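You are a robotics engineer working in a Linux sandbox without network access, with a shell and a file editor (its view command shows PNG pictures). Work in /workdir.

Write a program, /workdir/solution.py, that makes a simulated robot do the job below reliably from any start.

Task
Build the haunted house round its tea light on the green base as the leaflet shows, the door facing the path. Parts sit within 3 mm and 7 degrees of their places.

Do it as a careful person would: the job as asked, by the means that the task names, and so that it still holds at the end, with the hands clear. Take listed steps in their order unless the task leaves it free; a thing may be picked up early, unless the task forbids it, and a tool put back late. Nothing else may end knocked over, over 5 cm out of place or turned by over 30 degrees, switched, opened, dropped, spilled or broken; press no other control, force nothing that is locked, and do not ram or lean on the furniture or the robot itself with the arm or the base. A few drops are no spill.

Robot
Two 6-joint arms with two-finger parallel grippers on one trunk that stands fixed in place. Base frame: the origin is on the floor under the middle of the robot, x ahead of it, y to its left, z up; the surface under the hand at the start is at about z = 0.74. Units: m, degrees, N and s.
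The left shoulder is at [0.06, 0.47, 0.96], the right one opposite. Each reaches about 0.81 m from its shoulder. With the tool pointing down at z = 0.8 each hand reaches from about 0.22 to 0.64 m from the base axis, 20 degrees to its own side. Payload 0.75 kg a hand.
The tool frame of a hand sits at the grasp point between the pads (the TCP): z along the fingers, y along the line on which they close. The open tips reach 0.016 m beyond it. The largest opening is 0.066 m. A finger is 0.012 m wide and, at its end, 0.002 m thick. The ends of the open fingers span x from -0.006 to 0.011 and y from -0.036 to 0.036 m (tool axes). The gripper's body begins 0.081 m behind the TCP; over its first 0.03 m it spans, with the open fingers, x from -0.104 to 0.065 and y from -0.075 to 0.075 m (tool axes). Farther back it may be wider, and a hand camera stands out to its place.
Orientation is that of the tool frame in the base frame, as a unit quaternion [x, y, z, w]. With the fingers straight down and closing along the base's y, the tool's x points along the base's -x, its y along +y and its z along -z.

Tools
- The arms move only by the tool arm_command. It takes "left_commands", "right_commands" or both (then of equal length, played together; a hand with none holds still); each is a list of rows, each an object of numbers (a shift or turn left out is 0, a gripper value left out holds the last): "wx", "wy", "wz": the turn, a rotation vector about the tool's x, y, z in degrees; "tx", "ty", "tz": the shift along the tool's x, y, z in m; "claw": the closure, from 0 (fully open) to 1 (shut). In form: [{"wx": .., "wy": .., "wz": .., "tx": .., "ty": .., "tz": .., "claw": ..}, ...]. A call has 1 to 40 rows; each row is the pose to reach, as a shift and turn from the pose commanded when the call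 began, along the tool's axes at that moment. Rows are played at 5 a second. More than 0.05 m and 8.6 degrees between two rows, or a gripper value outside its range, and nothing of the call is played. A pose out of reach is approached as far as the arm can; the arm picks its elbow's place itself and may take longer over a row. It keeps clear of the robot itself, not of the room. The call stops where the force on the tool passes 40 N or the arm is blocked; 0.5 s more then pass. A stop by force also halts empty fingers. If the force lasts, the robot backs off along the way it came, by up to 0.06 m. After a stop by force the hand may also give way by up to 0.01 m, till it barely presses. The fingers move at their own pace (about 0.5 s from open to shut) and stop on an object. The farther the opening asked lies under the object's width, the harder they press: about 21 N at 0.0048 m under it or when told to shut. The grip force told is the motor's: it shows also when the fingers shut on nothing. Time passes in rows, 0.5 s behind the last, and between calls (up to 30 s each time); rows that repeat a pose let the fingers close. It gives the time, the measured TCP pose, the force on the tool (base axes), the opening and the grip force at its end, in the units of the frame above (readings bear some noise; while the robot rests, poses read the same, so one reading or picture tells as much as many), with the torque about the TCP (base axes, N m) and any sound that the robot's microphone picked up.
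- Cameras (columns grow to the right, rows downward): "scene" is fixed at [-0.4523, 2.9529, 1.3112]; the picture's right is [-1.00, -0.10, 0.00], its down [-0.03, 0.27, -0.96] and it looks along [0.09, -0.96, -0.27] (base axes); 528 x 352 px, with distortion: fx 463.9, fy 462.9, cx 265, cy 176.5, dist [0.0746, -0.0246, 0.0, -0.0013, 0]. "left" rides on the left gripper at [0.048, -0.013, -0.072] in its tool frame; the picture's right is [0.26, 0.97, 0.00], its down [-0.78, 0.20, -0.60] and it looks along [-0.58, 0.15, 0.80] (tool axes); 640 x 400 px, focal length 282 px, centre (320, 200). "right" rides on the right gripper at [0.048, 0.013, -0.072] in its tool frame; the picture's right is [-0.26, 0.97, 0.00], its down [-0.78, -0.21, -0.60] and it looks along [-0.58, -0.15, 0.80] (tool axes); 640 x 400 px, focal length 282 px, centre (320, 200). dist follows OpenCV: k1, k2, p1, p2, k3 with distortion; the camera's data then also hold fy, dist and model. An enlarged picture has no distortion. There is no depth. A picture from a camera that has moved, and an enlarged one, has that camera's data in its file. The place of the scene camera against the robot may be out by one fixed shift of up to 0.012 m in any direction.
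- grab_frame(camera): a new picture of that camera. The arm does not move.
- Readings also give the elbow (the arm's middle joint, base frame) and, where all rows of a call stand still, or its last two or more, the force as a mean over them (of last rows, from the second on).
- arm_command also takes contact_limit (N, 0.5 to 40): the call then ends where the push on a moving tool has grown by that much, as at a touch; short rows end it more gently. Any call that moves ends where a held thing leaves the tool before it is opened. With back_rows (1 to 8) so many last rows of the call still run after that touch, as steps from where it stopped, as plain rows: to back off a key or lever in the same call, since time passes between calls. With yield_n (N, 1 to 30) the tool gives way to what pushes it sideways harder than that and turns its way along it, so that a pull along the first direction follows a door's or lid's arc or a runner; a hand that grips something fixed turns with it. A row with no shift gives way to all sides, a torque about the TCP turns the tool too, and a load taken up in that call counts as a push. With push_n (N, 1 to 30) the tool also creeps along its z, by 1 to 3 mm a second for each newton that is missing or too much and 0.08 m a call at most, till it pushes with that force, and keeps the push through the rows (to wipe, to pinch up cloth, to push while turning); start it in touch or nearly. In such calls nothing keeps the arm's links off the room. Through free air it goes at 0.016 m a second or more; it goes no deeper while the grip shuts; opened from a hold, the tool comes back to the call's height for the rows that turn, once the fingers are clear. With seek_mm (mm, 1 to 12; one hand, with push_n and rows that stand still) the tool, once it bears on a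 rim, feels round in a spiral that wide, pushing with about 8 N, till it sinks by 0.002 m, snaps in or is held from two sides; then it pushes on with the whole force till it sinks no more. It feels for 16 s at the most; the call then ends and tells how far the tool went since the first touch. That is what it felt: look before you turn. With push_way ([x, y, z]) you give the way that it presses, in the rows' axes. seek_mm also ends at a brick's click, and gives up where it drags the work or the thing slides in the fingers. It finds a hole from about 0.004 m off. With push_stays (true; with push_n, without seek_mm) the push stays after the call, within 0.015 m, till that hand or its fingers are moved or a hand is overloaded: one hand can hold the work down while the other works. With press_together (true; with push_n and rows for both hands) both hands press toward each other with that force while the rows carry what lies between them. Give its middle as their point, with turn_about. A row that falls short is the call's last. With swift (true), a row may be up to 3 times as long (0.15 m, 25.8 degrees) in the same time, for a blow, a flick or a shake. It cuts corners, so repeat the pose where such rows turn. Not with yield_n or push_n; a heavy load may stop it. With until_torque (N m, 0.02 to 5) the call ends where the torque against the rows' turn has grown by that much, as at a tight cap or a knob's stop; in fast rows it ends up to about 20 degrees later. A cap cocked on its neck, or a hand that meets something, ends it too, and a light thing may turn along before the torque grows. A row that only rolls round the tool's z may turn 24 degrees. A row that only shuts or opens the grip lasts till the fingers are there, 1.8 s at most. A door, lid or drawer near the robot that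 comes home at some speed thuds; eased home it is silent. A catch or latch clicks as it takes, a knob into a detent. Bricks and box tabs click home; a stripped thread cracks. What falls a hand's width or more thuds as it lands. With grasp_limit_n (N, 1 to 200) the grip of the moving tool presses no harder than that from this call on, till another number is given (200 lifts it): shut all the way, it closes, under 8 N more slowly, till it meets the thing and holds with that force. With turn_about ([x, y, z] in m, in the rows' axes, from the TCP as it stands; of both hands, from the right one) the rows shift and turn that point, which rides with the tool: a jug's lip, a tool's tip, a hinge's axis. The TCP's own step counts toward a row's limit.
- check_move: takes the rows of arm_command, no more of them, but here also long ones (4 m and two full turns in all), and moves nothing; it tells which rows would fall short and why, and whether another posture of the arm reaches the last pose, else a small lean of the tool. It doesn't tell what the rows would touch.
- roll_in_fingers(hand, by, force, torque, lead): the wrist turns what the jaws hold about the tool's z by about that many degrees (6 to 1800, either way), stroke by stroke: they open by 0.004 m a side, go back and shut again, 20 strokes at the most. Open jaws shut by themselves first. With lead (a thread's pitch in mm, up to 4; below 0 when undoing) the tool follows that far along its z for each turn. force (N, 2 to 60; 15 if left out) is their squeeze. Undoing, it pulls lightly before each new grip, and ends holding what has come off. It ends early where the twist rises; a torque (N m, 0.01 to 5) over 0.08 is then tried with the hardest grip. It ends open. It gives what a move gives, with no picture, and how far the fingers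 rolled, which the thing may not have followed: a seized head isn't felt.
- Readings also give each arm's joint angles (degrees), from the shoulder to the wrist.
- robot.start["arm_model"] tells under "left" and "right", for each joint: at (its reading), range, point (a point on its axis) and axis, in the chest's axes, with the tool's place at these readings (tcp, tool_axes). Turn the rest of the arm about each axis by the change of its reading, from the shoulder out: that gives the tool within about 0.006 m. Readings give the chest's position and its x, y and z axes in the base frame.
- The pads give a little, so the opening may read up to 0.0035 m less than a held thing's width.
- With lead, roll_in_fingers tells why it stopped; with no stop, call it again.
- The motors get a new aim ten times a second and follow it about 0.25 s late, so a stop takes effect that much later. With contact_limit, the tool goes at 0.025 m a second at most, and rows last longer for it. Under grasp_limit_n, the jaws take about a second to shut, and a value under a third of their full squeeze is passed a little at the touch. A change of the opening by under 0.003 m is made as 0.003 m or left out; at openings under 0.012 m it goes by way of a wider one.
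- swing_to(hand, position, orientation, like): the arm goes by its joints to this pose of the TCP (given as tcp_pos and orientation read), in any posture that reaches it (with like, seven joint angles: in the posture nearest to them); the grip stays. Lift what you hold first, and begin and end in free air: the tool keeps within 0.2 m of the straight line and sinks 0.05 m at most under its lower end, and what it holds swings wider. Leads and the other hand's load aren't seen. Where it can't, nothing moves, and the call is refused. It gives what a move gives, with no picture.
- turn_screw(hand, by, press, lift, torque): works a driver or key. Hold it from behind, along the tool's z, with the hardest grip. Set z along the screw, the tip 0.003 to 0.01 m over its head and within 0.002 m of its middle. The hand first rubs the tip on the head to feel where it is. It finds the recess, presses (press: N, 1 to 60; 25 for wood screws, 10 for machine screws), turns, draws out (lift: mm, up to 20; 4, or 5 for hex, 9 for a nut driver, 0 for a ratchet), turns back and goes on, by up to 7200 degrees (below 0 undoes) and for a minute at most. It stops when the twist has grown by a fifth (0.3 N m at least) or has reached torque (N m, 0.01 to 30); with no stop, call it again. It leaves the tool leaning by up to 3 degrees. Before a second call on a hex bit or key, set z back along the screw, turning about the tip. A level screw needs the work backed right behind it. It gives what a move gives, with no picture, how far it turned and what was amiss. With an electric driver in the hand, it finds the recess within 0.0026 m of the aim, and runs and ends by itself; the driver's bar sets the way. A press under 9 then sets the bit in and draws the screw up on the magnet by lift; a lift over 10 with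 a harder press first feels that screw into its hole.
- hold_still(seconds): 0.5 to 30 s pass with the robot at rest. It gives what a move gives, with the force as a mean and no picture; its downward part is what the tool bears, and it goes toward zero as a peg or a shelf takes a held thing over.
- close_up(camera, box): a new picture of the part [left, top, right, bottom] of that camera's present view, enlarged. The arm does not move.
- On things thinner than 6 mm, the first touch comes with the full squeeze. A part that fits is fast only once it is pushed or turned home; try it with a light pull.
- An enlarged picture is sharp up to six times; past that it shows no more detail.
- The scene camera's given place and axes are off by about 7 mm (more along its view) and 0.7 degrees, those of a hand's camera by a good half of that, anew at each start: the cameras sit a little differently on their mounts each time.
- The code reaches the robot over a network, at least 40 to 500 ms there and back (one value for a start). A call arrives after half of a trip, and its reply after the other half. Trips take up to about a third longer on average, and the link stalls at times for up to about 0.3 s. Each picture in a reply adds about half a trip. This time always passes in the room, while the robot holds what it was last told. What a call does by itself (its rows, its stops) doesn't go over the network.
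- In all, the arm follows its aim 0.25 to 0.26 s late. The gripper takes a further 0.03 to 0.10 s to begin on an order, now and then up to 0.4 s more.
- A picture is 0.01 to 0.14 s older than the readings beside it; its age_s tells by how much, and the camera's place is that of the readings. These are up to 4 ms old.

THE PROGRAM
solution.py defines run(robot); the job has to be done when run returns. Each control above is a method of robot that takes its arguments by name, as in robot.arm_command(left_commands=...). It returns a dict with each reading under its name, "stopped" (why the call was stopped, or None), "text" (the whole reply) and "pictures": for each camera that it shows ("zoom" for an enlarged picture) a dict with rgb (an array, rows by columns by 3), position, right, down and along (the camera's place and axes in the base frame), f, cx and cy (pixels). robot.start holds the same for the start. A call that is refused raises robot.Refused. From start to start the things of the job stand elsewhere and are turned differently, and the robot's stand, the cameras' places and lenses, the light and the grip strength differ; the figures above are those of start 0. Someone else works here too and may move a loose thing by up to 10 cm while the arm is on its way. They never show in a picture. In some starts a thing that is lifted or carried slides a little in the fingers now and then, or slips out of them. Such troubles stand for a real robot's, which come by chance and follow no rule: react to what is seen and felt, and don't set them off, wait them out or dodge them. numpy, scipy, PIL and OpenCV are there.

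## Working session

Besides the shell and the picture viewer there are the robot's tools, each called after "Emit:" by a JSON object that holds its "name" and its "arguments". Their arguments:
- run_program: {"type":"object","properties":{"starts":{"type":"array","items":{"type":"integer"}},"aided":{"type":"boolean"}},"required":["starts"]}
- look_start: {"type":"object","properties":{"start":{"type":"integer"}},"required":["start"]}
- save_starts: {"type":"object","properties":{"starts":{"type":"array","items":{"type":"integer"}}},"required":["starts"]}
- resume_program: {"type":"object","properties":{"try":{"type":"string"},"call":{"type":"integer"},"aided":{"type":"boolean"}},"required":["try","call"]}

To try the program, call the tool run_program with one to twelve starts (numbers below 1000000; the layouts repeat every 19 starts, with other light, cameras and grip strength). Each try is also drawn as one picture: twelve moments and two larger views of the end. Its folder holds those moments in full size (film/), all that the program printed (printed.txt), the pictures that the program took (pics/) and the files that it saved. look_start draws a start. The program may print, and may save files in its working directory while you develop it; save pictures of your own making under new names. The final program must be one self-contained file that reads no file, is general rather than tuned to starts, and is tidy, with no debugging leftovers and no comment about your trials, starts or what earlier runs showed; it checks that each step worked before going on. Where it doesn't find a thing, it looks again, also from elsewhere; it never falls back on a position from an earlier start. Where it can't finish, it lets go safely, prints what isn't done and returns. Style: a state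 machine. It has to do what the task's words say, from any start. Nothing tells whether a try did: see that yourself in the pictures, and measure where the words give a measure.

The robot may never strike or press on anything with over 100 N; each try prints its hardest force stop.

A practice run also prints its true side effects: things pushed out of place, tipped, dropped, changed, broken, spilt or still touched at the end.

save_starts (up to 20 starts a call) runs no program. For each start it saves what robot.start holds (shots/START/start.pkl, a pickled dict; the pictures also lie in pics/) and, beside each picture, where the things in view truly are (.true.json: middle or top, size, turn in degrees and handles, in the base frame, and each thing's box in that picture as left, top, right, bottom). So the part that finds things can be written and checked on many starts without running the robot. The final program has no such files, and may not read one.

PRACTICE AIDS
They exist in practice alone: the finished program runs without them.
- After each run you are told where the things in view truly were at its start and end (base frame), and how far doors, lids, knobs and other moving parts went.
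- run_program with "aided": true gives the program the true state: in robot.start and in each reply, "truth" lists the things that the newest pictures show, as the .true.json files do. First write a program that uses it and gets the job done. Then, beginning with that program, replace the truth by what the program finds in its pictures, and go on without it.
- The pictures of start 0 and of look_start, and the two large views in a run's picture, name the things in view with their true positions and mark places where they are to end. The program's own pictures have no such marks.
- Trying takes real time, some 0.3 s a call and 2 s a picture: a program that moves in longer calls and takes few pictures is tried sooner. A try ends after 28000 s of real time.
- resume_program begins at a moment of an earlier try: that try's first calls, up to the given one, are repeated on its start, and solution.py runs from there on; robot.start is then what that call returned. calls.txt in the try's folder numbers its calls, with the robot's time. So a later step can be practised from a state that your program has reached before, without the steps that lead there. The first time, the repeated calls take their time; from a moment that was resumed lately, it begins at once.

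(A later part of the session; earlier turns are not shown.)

```bash
cd /workdir/src; wc -l *.py; cat build.sh; cat /tmp/ed.py; cat j_build.py
```

```text
   131 a_geo.py
   146 b_shape.py
   150 c_body.py
   229 d_kit.py
   329 e_vis.py
   262 f_arm.py
   190 g_room.py
   515 h_plan.py
   275 i_scout.py
   327 j_build.py
    27 x_noise.py
    37 x_survey.py
   104 z_record.py
  2722 total
#!/bin/bash
# build.sh [dev]  -> ../solution.py
cd /workdir/src; (cat a_geo.py; for f in b_shape.py c_body.py d_kit.py e_vis.py f_arm.py g_room.py h_plan.py i_scout.py j_build.py ${1:+z_record.py}; do echo; echo; sed '0,/^#---/d' $f; done) > ../solution.py
def sub(f,a,b):
    s=open(f).read(); assert s.count(a)==1,(f,a,s.count(a)); open(f,'w').write(s.replace(a,b))
def between(f,a,b,new):
    s=open(f).read(); assert s.count(a)==1,(f,a,s.count(a)); i=s.index(a); j=s.index(b,i) if b else len(s); open(f,'w').write(s[:i]+new+s[j:])
from i_scout import *
#---
# ---------------------------------------------------------------- the job

class Builder:
    """The state machine: each state does one step, checks it, and returns the next state."""

    PATIENCE = 16                               # setbacks, or moves, borne before the next part sits
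    NUDGES = np.array([(0, 0), (0, 0), (1, 0), (-1, 0), (0, 1), (0, -1)]) * 0.9 * MM

    def __init__(self, robot):
        self.refused, self.calibration = robot.Refused, Calibration()
        self.room = Room([Arm(robot, side, self.calibration) for side in SIDES])
        self.planner = Planner(self.room)
        self.scout = Scout(self.room, self.planner)
        self.pictures = []                      # wide ones, not yet searched
        self.chores, self.ready = [], False     # the moves that make the site ready, and whether it is
        self.move, self.attempts, self.setbacks, self.ending = Move(), 0, 0, False

    def run(self):
        state = self.survey
        while state:
            try:
                state = state()
            except (Trouble, self.refused) as trouble:
                if state in (self.approach, self.grasp, self.offer, self.take_over):
                    self.planner.shun(self.move)
                state = self.setback(trouble, self.recover)

    def setback(self, reason, state):
        print(f'Setback: {reason}')
        self.setbacks += 1
        if self.setbacks > self.PATIENCE + 4:
            return self.let_go
        return self.give_up if self.setbacks > self.PATIENCE and not self.ending else state

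    # ---- getting to know the table

    def survey(self):
        """Takes wide pictures of the whole table."""
        self.calibration.forget()
        self.pictures = []
        for thing in self.room.things:
            thing.lost = thing.parent is None
        for arm in self.room.arms:
            arm.swing(aside(arm))
        for arm in self.room.arms:
            for posture in overviews(arm)[::-1]:
                arm.travel([posture])
                self.pictures.append(self.scout.look(arm))
        return self.find_base

    def find_base(self):
        base = self.room.base
        for pictures in self.scout.sweep(self.pictures):
            fits = [self.scout.match(picture, base, at, BASE.rests, 0.06, (20, 4, 20, 4)) for picture in pictures
                    for at in picture.hints(BASE.shape, BASE.colours, self.room.cells)]
            fit = max(fits, key=lambda fit: fit.worth, default=None)
            if fit and fit.worth > 4:
                base.put(levelled(fit.pose))
                return self.calibrate
        return self.give_up

    def calibrate(self):
        """Finds the arms' errors from views of the base."""
        for picture in self.pictures:
            self.scout.study(self.calibration, picture)
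        if not all(self.scout.calibrate(self.calibration, arm) for arm in self.room.arms):
            return self.setback('the views of the base disagree', self.survey)
        for picture in self.pictures:
            chain = self.calibration.chains[picture.side]
            picture.put(chain.tool(picture.q), chain.mount)
        return self.search

    def search(self):
        """Looks for all that is lost."""
        room, scout, lost = self.room, self.scout, [thing for thing in self.room.things if thing.lost]
        known = [thing for thing in lost if thing.place is not None]
        rounds = scout.sweep(self.pictures, [thing.pose[:3, 3] for thing in known])
        self.pictures, self.chores, scout.refuted = [], [], []
        for thing in known:
            scout.try_seats(thing)
        while any(thing.lost for thing in lost):
            pictures = next(rounds, None)
            if pictures is None:
                return self.give_up
            for thing in lost:
                if thing.lost:
                    scout.seek(thing, pictures)
            room.chart(pictures)
        return self.choose

    # ---- moving a thing

    def choose(self):
        """Decides what to move next."""
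        room, planner = self.room, self.planner
        if any(thing.lost for thing in room.things):
            return self.search
        if room.holder():
            return self.carry
        if not room.steps_left():
            return self.inspect
        fresh = not (self.ready or self.chores)
        if fresh:
            self.chores = planner.arrangement()
        self.move = self.chores[0] if self.chores else planner.next_move(room.steps_left()[0])
        self.ready = bool(self.move) and not self.chores
        if not self.move and not fresh:
            return self.choose
        self.attempts += 1
        return self.approach if self.move and self.attempts <= self.PATIENCE else self.give_up

    def approach(self):
        """Brings the hand over the thing and looks whether that is still where it was."""
        move, planner = self.move, self.planner
        arm, root, before = move.arm, move.thing.root, move.pick
        planner.go(arm, planner.hover(move))
        planner.watch(move)
        if not self.scout.recheck(root, arm):
            return self.setback(f'the {root.kind.name} is not where it was', self.search)
        moved = untwist(inv(before) @ move.pick)
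        if norm(moved[:3]) > 6 * MM or norm(moved[3:]) > 8 * DEG:
            self.chores = []
            return self.setback(f'the {root.kind.name} has moved', self.choose)
        return self.grasp

    def grasp(self):
        move = self.move
        arm, thing = move.arm, move.thing
        arm.grip(move.opening)
        depth = apply(thing.pose, thing.shape.corners)[:, 2].max() - apply(move.pick, fingertips(0.0))[:, 2].min()
        start = drawn(move.pick, np.clip(depth + 4 * MM, 16 * MM, 30 * MM))
        self.planner.go(arm, arm.chain.joints(start))
        arm.home_in(PAD, apply(start, PAD), (move.opening - move.width) / 4)
        if self.pinch(move):
            return self.drag if thing is self.room.base else self.carry
        if arm.width < 1.5 * MM and self.setbacks > 1:
            thing.lose()
        arm.grip(move.opening)
        raise Trouble(f'the {thing.kind.name} was not gripped well')

    def pinch(self, move):
        """Closes the hand on the thing and tells whether it holds. The pads centre it and line it up."""
        arm, pad = move.arm, move.pick @ shift(PAD)
        arm.home_in(PAD, pad[:3, 3], min(MM, (move.opening - move.width) / 6))
        if norm(apply(arm.pose, PAD) - pad[:3, 3]) < 4 * MM:
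            arm.grip(0)
            if max(move.width - 4 * MM, 1.5 * MM) < arm.width < move.width + 2.5 * MM:
                slip = untwist(inv(arm.pose @ shift(PAD)) @ pad) * [1, 0, 1, 0, 1, 0]
                move.thing.put(arm.pose @ shift(PAD) @ twist(slip) @ inv(move.grip @ shift(PAD)), arm)
                arm.load = move.thing
        return bool(arm.load)

    def drag(self):
        """Slides the base over the table."""
        move = self.move
        move.arm.travel(move.arm.chain.joints(move.way[1:] @ inv(move.thing.place)), 0.009)
        move.arm.relax()
        return self.release

    def carry(self):
        """Brings the held part over its seat, or else over one that this hold allows."""
        planner, arm = self.planner, self.room.holder()
        seats = [seat for seat in self.room.steps_left()[0] if seat.kind is arm.load.kind and not self.ending]
        meant = [self.move.seat] if self.move.seat and not self.ending else []
        move = planner.onward(arm, meant) or planner.onward(arm, seats)
        if not move and seats:
            self.move = planner.handing_over(arm, seats) or self.move
            if self.move.arm is not arm:
                return self.offer
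        move = move or planner.onward(arm, planner.stops(arm.load))
        if not move:
            raise Trouble(f'there is no place for the {arm.load.kind.name}')
        move.thing.place, move.turn, self.move = move.thing.place @ move.turn, np.eye(4), move
        planner.go(arm, arm.chain.joints(raised(move.seat.pose @ move.grip, move.seat.entry + 0.03)))
        planner.watch(move)
        return self.aim

    def offer(self):
        """Holds the part out to the other hand, which comes up and looks at it."""
        move, giver = self.move, self.room.holder()
        self.planner.go(giver, move.offer)
        move.arm.grip(move.opening)
        self.planner.go(move.arm, move.arm.chain.joints(backed(move.pick)))
        if not all(self.scout.sight(giver, None)):
            raise Trouble(f'the {move.thing.kind.name} is not seen in the hand')
        apart = untwist(inv(backed(move.pick)) @ move.arm.pose)
        if norm(apart[:3]) > 0.015 or norm(apart[3:]) > 12 * DEG:
            return self.setback(f'the {move.thing.kind.name} has turned in the hand', self.carry)
        return self.take_over

    def take_over(self):
        """The other hand grips the part, and the first lets go and draws back."""
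        move, giver = self.move, self.room.holder()
        try:
            move.arm.glide(move.pick)
            if not self.pinch(move):
                raise Trouble(f'the {move.thing.kind.name} was not taken over')
        finally:
            empty = giver if move.arm.load else move.arm
            empty.load = None
            empty.grip(min(giver.opening + self.planner.LOOSE, WIDEST) if empty is giver else move.opening)
            empty.glide(backed(empty.pose))
        giver.grip(WIDEST)
        self.attempts += 1
        return self.carry if self.attempts <= self.PATIENCE else self.give_up

    def aim(self):
        """Measures the part against its seat."""
        move, used = self.move, []
        for _ in range(3):
            part_seen, seat_seen = self.scout.sight(move.arm, move.seat.support)
            if part_seen and seat_seen:
                return self.insert if self.planner.onward(move.arm, [move.seat]) else self.carry
            used.append(self.room.other(move.arm).view().eye)
            self.planner.watch(move, used)
        if seat_seen:
            return self.insert
        move.seat.support.root.lose()
        return self.setback(f'the {move.seat.support.kind.name} is not where it was', self.search)

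    def insert(self):
        """Lowers the part into its seat and feels whether it goes all the way."""
        arm, thing, seat = self.move.arm, self.move.thing, self.move.seat
        tip, goal = thing.place[:3, 3], seat.pose[:3, 3] + np.r_[self.NUDGES[self.setbacks % len(self.NUDGES)], 0]
        arm.travel(arm.chain.joints(raised(seat.pose @ inv(thing.place), seat.entry + np.array([24, 14]) * MM)), 0.008)
        left, most = arm.lower(tip, goal, seat.entry), np.clip(seat.entry - 4 * MM, 2 * MM, 7 * MM)
        if 3 * MM < left < most:
            self.scout.sight(arm, seat.support)
            left = (thing.pose - seat.pose)[2, 3]
        if left < most:
            return self.release
        self.planner.rise(arm, 0.02)
        return self.setback(f'the {thing.kind.name} did not go in', self.carry)

    def release(self):
        move = self.move
        arm, thing = move.arm, move.thing
        if thing is self.room.base:
            thing.put(levelled(thing.pose))
        else:
            thing.settle(move.seat)
        arm.load = None
        arm.grip(move.opening)
        self.planner.withdraw(arm)
        arm.grip(WIDEST)
        if self.chores and thing is self.chores[0].thing:
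            self.chores.pop(0)
            self.ready = not self.chores
        return self.give_up if self.ending else self.check

    def check(self):
        """Looks whether the thing has stayed where it was put."""
        scout, arm, thing = self.scout, self.move.arm, self.move.thing
        if not thing.parent:
            scout.recheck(thing, arm)
            return self.choose
        points = np.r_[thing.points(), thing.parent.points()]
        pictures = [scout.look(arm), scout.look(self.room.other(arm), points, 0.012)]
        if not scout.verify(thing, pictures):
            return self.setback(f'the {thing.kind.name} does not sit well', self.choose)
        if thing not in self.room.spare(thing.kind):
            self.setbacks, self.attempts, self.planner.shunned = 0, 0, []
        return self.choose

    # ---- the end, and trouble

    def inspect(self):
        """Looks the whole house over from two sides."""
        room, scout = self.room, self.scout
        house, pictures = room.stack(room.base), []
        points = np.vstack([thing.points(8) for thing in house])
        for _ in range(2):
            pictures.append(scout.close_look(points, house, [picture.eye for picture in pictures]))
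        for part, (seen, _, sits) in zip(house[1:], scout.gauge(house[1:], pictures)):
            doubtful = part.kind in (CHIMNEY, BAT, TREE, STONE) and not (seen and sits)
            if doubtful and not scout.verify(part, [scout.close_look(part.points(), [part])]):
                return self.setback(f'the {part.kind.name} has shifted', self.choose)
        return self.park

    def recover(self):
        """Frees the arms after a move that went wrong."""
        for arm in self.room.arms:
            if arm.load and (arm.load is self.room.base or not arm.holds()):
                arm.load.lose()
                arm.load, opening = None, arm.opening + self.planner.TIGHT
                arm.grip(min(opening, WIDEST))
            self.planner.rise(arm, 0.02)
            if not arm.load:
                arm.grip(WIDEST)
        self.chores = []
        if self.ending:
            return self.give_up
        return self.choose if self.calibration.views else self.survey

    def give_up(self):
        """Sets down what a hand still holds."""
        self.ending = True
        return self.carry if self.room.holder() else self.park

    def let_go(self):
        """The last resort: lowers what is still held till something bears it, and opens the hand."""
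        arm = self.room.holder()
        if arm:
            with contextlib.suppress(Trouble, self.refused):
                corners = apply(arm.load.pose, arm.load.shape.corners)
                lowest = corners[corners[:, 2].argmin()]
                arm.lower(apply(inv(arm.pose), lowest), np.r_[lowest[:2], TABLE], np.inf)
                arm.load = None
                arm.grip(WIDEST)
                arm.glide(backed(arm.pose))
        return self.report

    def park(self):
        self.ending = True
        for arm in self.room.arms:
            self.planner.go(arm, aside(arm))
        return self.report

    def report(self):
        missing = [seat.kind.name for step in self.room.steps_left() for seat in step]
        print('Not done: ' + ', '.join(missing) + '.' if missing else 'The house is built.')


def run(robot):
    Builder(robot).run()
```

```bash
cd /workdir/src; cat f_arm.py
```

```text
from e_vis import *
#---
# ---------------------------------------------------------------- calibration

class Calibration:
    """The errors of both arms, found from views of the base."""

    DOUBT = np.r_[np.radians([0.6, 0.6, 0.6, 1.2, 1.2, 3.5]), np.tile(np.repeat([3 * MM, 0.4 * DEG], 3), 2)]
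    OWN = {'left': np.arange(18), 'right': np.arange(18, 36)}

    def __init__(self):
        self.forget()

    def forget(self):
        self.views = []                         # (side, joints, base as seen, covariance)
        self.adopt(np.zeros(36), None, None)

    def adopt(self, errors, base, cov):
        self.errors, self.base, self.cov = errors, base, cov
        self.chains = {side: Chain(side, errors[self.OWN[side]]) for side in SIDES}

    def rates(self, side, q, seen):
        """The base's pose by one view, its derivatives by the unknowns, and which these are."""
        chain = self.chains[side]
        tool, points, axes = chain.links(q)
        pose = tool @ chain.mount @ seen
        J = np.c_[motion(pose, points, axes), adjoint(inv(pose) @ tool), adjoint(inv(pose) @ chain.root)]
        return pose, np.c_[J, -np.eye(6)[:, [0, 1, 5]]], np.r_[self.OWN[side], 36:39]

    def add(self, picture, fit):
        """Takes in a view of the base, unless it disagrees with the others."""
        before = self.errors, self.base, self.cov
        if not self.views:
            self.base = levelled(fit.pose)
        self.views.append((picture.side, picture.q, picture.inward @ fit.pose, fit.cov + picture.jitter(fit.pose)))
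        agrees = self.solve() < 30
        if not agrees:
            self.views.pop()
            self.adopt(*before)
        return agrees

    def solve(self):
        """Fits all views together and returns the misfit of the last."""
        prior = np.r_[np.tile(self.DOUBT, 2) ** -2.0, 1, 1, 1]
        for _ in range(4):
            H, g = np.diag(prior), prior * np.r_[self.errors, 0, 0, 0]
            for side, q, seen, cov in self.views:
                pose, J, used = self.rates(side, q, seen)
                e, W = untwist(inv(self.base) @ pose), np.linalg.inv(cov)
                H[np.ix_(used, used)] += J.T @ W @ J
                g[used] += J.T @ W @ e
            step = -np.linalg.solve(H, g)
            self.adopt(self.errors + step[:36], self.base @ frame(rz(step[38]), (*step[36:38], 0)), np.linalg.inv(H))
        return e @ W @ e

    def worth(self, side, q):
        """How much a view of the base from this posture would tell."""
        chain = self.chains[side]
        _, J, used = self.rates(side, q, inv(chain.tool(q) @ chain.mount) @ self.base)
        return np.linalg.slogdet(J @ self.cov[np.ix_(used, used)] @ J.T + spread(0.3, 0.07))[1]


# ---------------------------------------------------------------- an arm

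class Trouble(Exception):
    """A move ended early or can't be made."""


class Arm:
    """One arm. Its frames are true ones, but `aim`, the commanded one, is as the robot reckons."""

    # How far each joint stays beyond its aim while its angle rises and while it falls.
    LAG = np.radians([[-0.14, 0.35, -0.05, -0.15, -0.21, -0.16], [0.14, 2.4, 0.75, 0.15, 0.21, 0.16]])
    READ = [0, 1, 3, 4, 5, 6]
    berth = 0.03                                # room to be left round it

    def __init__(self, robot, side, calibration):
        self.robot, self.side, self.calibration, self.plain = robot, side, calibration, Chain(side)
        self.signs = np.array([-1, 1, 1, -1, 1, -1]) if side == 'left' else np.ones(6)
        self.note(robot.start)
        self.aim, self.lag = self.plain.tool(self.q), self.LAG
        self.skews = np.zeros((0, 8))
        self.opening, self.load, self.white = self.width, None, np.float32([185, 175, 165])

    def note(self, reply):
        side = self.side
        read = frame(Rotation.from_quat(reply[side + '_orientation']).as_matrix(), reply[side + '_tcp_pos'])
        self.q = self.plain.sharpen(np.radians(reply[side + '_joint angles'])[self.READ] * self.signs, read)
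        self.width, self.borne = reply[side + '_width'], reply[side + '_contact_force'][2]

    @property
    def chain(self):
        return self.calibration.chains[self.side]

    @property
    def pose(self):
        return self.chain.tool(self.q)

    @property
    def shape(self):
        return self.shape_at(self.q)

    def shape_at(self, q):
        tool, points, _ = self.chain.links(q)
        return arm_shape(apply(inv(tool), points[2])).join(finger_shape(self.opening), np.eye(4))

    def balls(self):
        """Balls round the hand and what it holds, in the tool's frame."""
        if not self.load:
            return np.unique(np.r_[hand_balls(self.opening), hand_balls(WIDEST)], axis=0)
        held = self.load.kind.balls
        return np.r_[hand_balls(self.opening), np.c_[apply(self.load.place, held[:, :3]), held[:, 3]]]

    def swing(self, posture):
        """Goes by the joints, which also makes the commanded pose a known one."""
        q, like = posture - self.LAG.mean(0), np.zeros(7)
        self.aim, self.lag = self.plain.tool(q), self.LAG
        like[self.READ] = np.degrees(q) * self.signs
        self.note(self.robot.swing_to(hand=self.side, position=self.aim[:3, 3].tolist(), like=like.tolist(),
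                                      orientation=Rotation.from_matrix(self.aim[:3, :3]).as_quat().tolist()))

    def play(self, aims, opening=None):
        """Commands these poses in turn; an opening of 0 grips, and leaves the fingers as they stop."""
        for first in range(0, len(aims), 40):
            part = aims[first:first + 40]
            values = (untwist(inv(self.aim) @ part) / np.r_[1, 1, 1, DEG, DEG, DEG]).round(7).tolist()
            rows = [dict(zip(('tx', 'ty', 'tz', 'wx', 'wy', 'wz'), v)) for v in values]
            if opening is not None:
                rows = [dict(row, claw=float(np.clip(1 - opening / WIDEST, 0, 1))) for row in rows]
            reply = self.robot.arm_command(**{self.side + '_commands': rows})
            self.note(reply)
            self.aim = part[-1]
            if opening is not None:
                self.opening = opening or self.width + MM
            if reply['stopped'] or np.abs(self.q - self.plain.joints(self.aim)).max() > 8 * DEG:
                self.swing(self.q)
                raise Trouble(reply['stopped'] or 'the arm fell short')
            if self.load and not self.holds():
                raise Trouble(f'the {self.load.kind.name} has slipped out')

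    def holds(self):
        return self.width > max(1.5 * MM, 0.5 * self.opening - MM)

    def grip(self, opening):
        self.play(self.aim[None], opening)

    def relax(self):
        """Aims where the arm is, so that it presses on nothing."""
        self.play(self.plain.tool(np.linspace(self.plain.joints(self.aim), self.q - self.lag.mean(0), 3)[1:]))

    def travel(self, route, pace=0.04, opening=None):
        """Goes through these postures, straight in the joints, aiming off by their lag."""
        corners, q = [self.plain.joints(self.aim)], self.q
        for goal in route:
            lag = np.where(np.abs(goal - q) < 0.1 * DEG, np.clip(q - corners[-1], *self.LAG), np.where(goal > q, *self.LAG))
            corners += [q - lag, goal - lag]
            q = goal
        dense = np.concatenate([np.linspace(a, b, 30) for a, b in zip(corners, corners[1:])])
        frames = self.plain.tool(dense)
        moves = untwist(inv(frames[:-1]) @ frames[1:])
        gone = np.r_[0, np.cumsum(np.maximum(norm(moves[:, :3]) / pace, norm(moves[:, 3:]) / (3.3 * pace)) + 1e-9)]
        rows = np.arange(1, np.ceil(gone[-1]) + 3)
        speed = np.minimum(np.minimum(rows, rows[::-1]), 3)
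        at = np.r_[np.cumsum(speed) / speed.sum(), 1] * gone[-1]
        self.lag = self.LAG
        self.play(self.plain.tool(np.array([np.interp(at, gone, joint) for joint in dense.T]).T), opening)

    def glide(self, goal):
        """Goes slowly and straight to a tool frame close by."""
        here = self.pose
        self.travel(self.chain.joints(here @ twist(np.linspace(0, untwist(inv(here) @ goal), 5)[1:])), 0.012)

    def shift_for(self, tip, goal):
        """The shift of the aim that is likeliest to bring a point of the tool to the goal, given
        the joints' slack, and that the arm strays the more the farther its aim is shifted."""
        best = goal - apply(self.pose, tip)
        aimed = self.plain.joints(shift(best) @ self.aim)
        tool, points, axes = self.plain.links(aimed)
        per_shift = np.linalg.solve(motion(shift(tool[:3, 3]), points, axes), np.eye(6)[:, :3]).T
        offset, near, heading = aimed - best @ per_shift, np.clip(self.q, *(aimed + self.lag)), rz(aimed[0]).T
        tool, points, axes = self.chain.links(near)
        at, astray = apply(tool, tip), unit([[1, 1, 1], [1, -1, -1], [-1, 1, -1], [-1, -1, 1]]) @ heading
        for spans, counts in (((7, 3, 26), (15, 5, 35)), ((0.8, 0.9, 1), (7, 7, 7))):
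            ways = best + MM * grid(*[np.linspace(-a, a, n) for a, n in zip(spans, counts)]) @ heading
            strays = np.sqrt(0.3 * MM * np.minimum(norm(ways) + MM, 7 * MM))
            q = offset + (ways + strays[:, None] * astray[:, None]) @ per_shift
            miss = at + (np.clip(self.q, q + self.lag[0], q + self.lag[1]) - near) @ np.cross(axes, at - points) - goal
            best = ways[((miss ** 2).sum(-1).mean(0) + 0.005 * MM * norm(ways)).argmin()]
        return best

    def slide(self, tip, goal):
        """Brings a point of the tool to the goal without turning the aim, which is the arm's
        quietest way to move, and learns the joints' lag on the way."""
        way, before = self.shift_for(tip, goal), self.q
        rows = int(max(norm(goal - apply(self.pose, tip)) / (5 * MM), norm(way) / 0.04)) + 1
        self.play(shift(np.linspace(0, way, rows + 1)[1:]) @ self.aim)
        lag, moved = self.q - self.plain.joints(self.aim), self.q - before
        self.lag = self.lag + np.where(np.abs(moved) > 0.08 * DEG, (lag - np.where(moved > 0, *self.lag)) / 2, 0)
        self.lag = self.lag + lag - np.clip(lag, *self.lag)

    def home_in(self, tip, goal, within):
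        """Comes down to the goal in ever smaller steps, till the point is that close or is borne."""
        free = self.borne
        for tries in range(10):
            miss = apply(self.pose, tip) - goal
            if max(norm(miss[:2]), abs(miss[2]) / 1.4) < within * max(tries / 4, 1) or self.borne - free > 7:
                break
            self.slide(tip, drawn(frame(self.pose[:3, :3], goal), np.clip(0.4 * miss[2] - 2 * MM, 0, 10 * MM))[:3, 3])

    def lower(self, tip, goal, entry):
        """Lets a point of the tool down to the goal, in small steps near a rim that lies `entry`
        over it, and stops where something bears the tool. Tells the height that is left."""
        miss, free, urge, leeway = apply(self.pose, tip) - goal, self.borne, 0.0, 0.8 * MM
        for _ in range(30):
            over = miss[2] - entry
            inside = over < -2 * MM
            caught = inside or over < -0.7 * MM and norm(miss[:2]) < 2 * MM
            if over > 2 * MM:
                free = self.borne
            if miss[2] < 0.8 * MM or self.borne - free > (9 if caught else 4) or urge > (6 if caught else 3) * MM:
                break
            step = min(miss[2], 15 * MM, -2 * over) if inside else max(1.3 * MM, 0.45 * over, over - 12 * MM)
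            astray = norm(miss[:2]) > leeway and over > -0.5 * MM and over - step < 1.5 * MM
            if astray:
                step, leeway = max(over - 1.5 * MM, 0), leeway + 0.08 * MM
            self.slide(tip, goal + (miss[2] - step - urge * (not astray)) * UP)
            before, miss = miss, apply(self.pose, tip) - goal
            urge = 0.0 if before[2] - miss[2] > 0.4 * MM else urge + 0.8 * MM * (not astray)
        return miss[2]

    def view(self, q=None):
        return View(self.chain.tool(self.q if q is None else q), self.chain.mount, finger_shape(self.opening))

    def posture_in(self, data):
        """The posture in which a picture was taken, to which the arm may have crept. The camera's pose
        is given with steady offsets, on the tool and in the room, which are learnt and taken off."""
        u, _, vt = np.linalg.svd(np.c_[data['right'], data['down'], data['along']])
        read = self.plain.tool(self.q) @ self.plain.mount
        skew = untwist(inv(read) @ frame(u @ vt, data['position'])).reshape(2, 3).T
        self.skews = np.r_[self.skews, np.c_[np.eye(3), read[:3, :3].T, skew]]
        steady = self.skews[-3:, :6] @ np.linalg.lstsq(self.skews[:, :6], self.skews[:, 6:], rcond=0.01)[0]
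        return self.plain.sharpen(self.q, read @ twist((skew - steady).T.ravel()) @ inv(self.plain.mount))

    def picture(self, points=None, border=0.0):
        """A new picture, enlarged to these points with a border round them."""
        zoom, view = 1, self.view()
        if points is not None:
            uv = view.project(points)
            pad = border * view.scale(points.mean(0))
            low, high = np.clip([uv.min(0) - pad, uv.max(0) + pad], 0, view.size)
            zoom = min(*view.size / np.maximum(high - low, 1), 5, 3.3 / MM / view.scale(points.mean(0)))
        if zoom < 1.2:
            data = self.robot.grab_frame(camera=self.side)['pictures'][self.side]
        else:
            half = view.size / zoom / 2
            middle = np.clip((low + high) / 2, half, view.size - half)
            box = np.r_[middle - half, middle + half].round().astype(int).tolist()
            data = self.robot.close_up(camera=self.side, box=box)['pictures']['zoom']
        q = self.posture_in(data)
        picture = Picture(data, self.side, q, self.chain.tool(q), self.chain.mount, view.fingers, self.white)
        self.white = picture.white
        return picture
```

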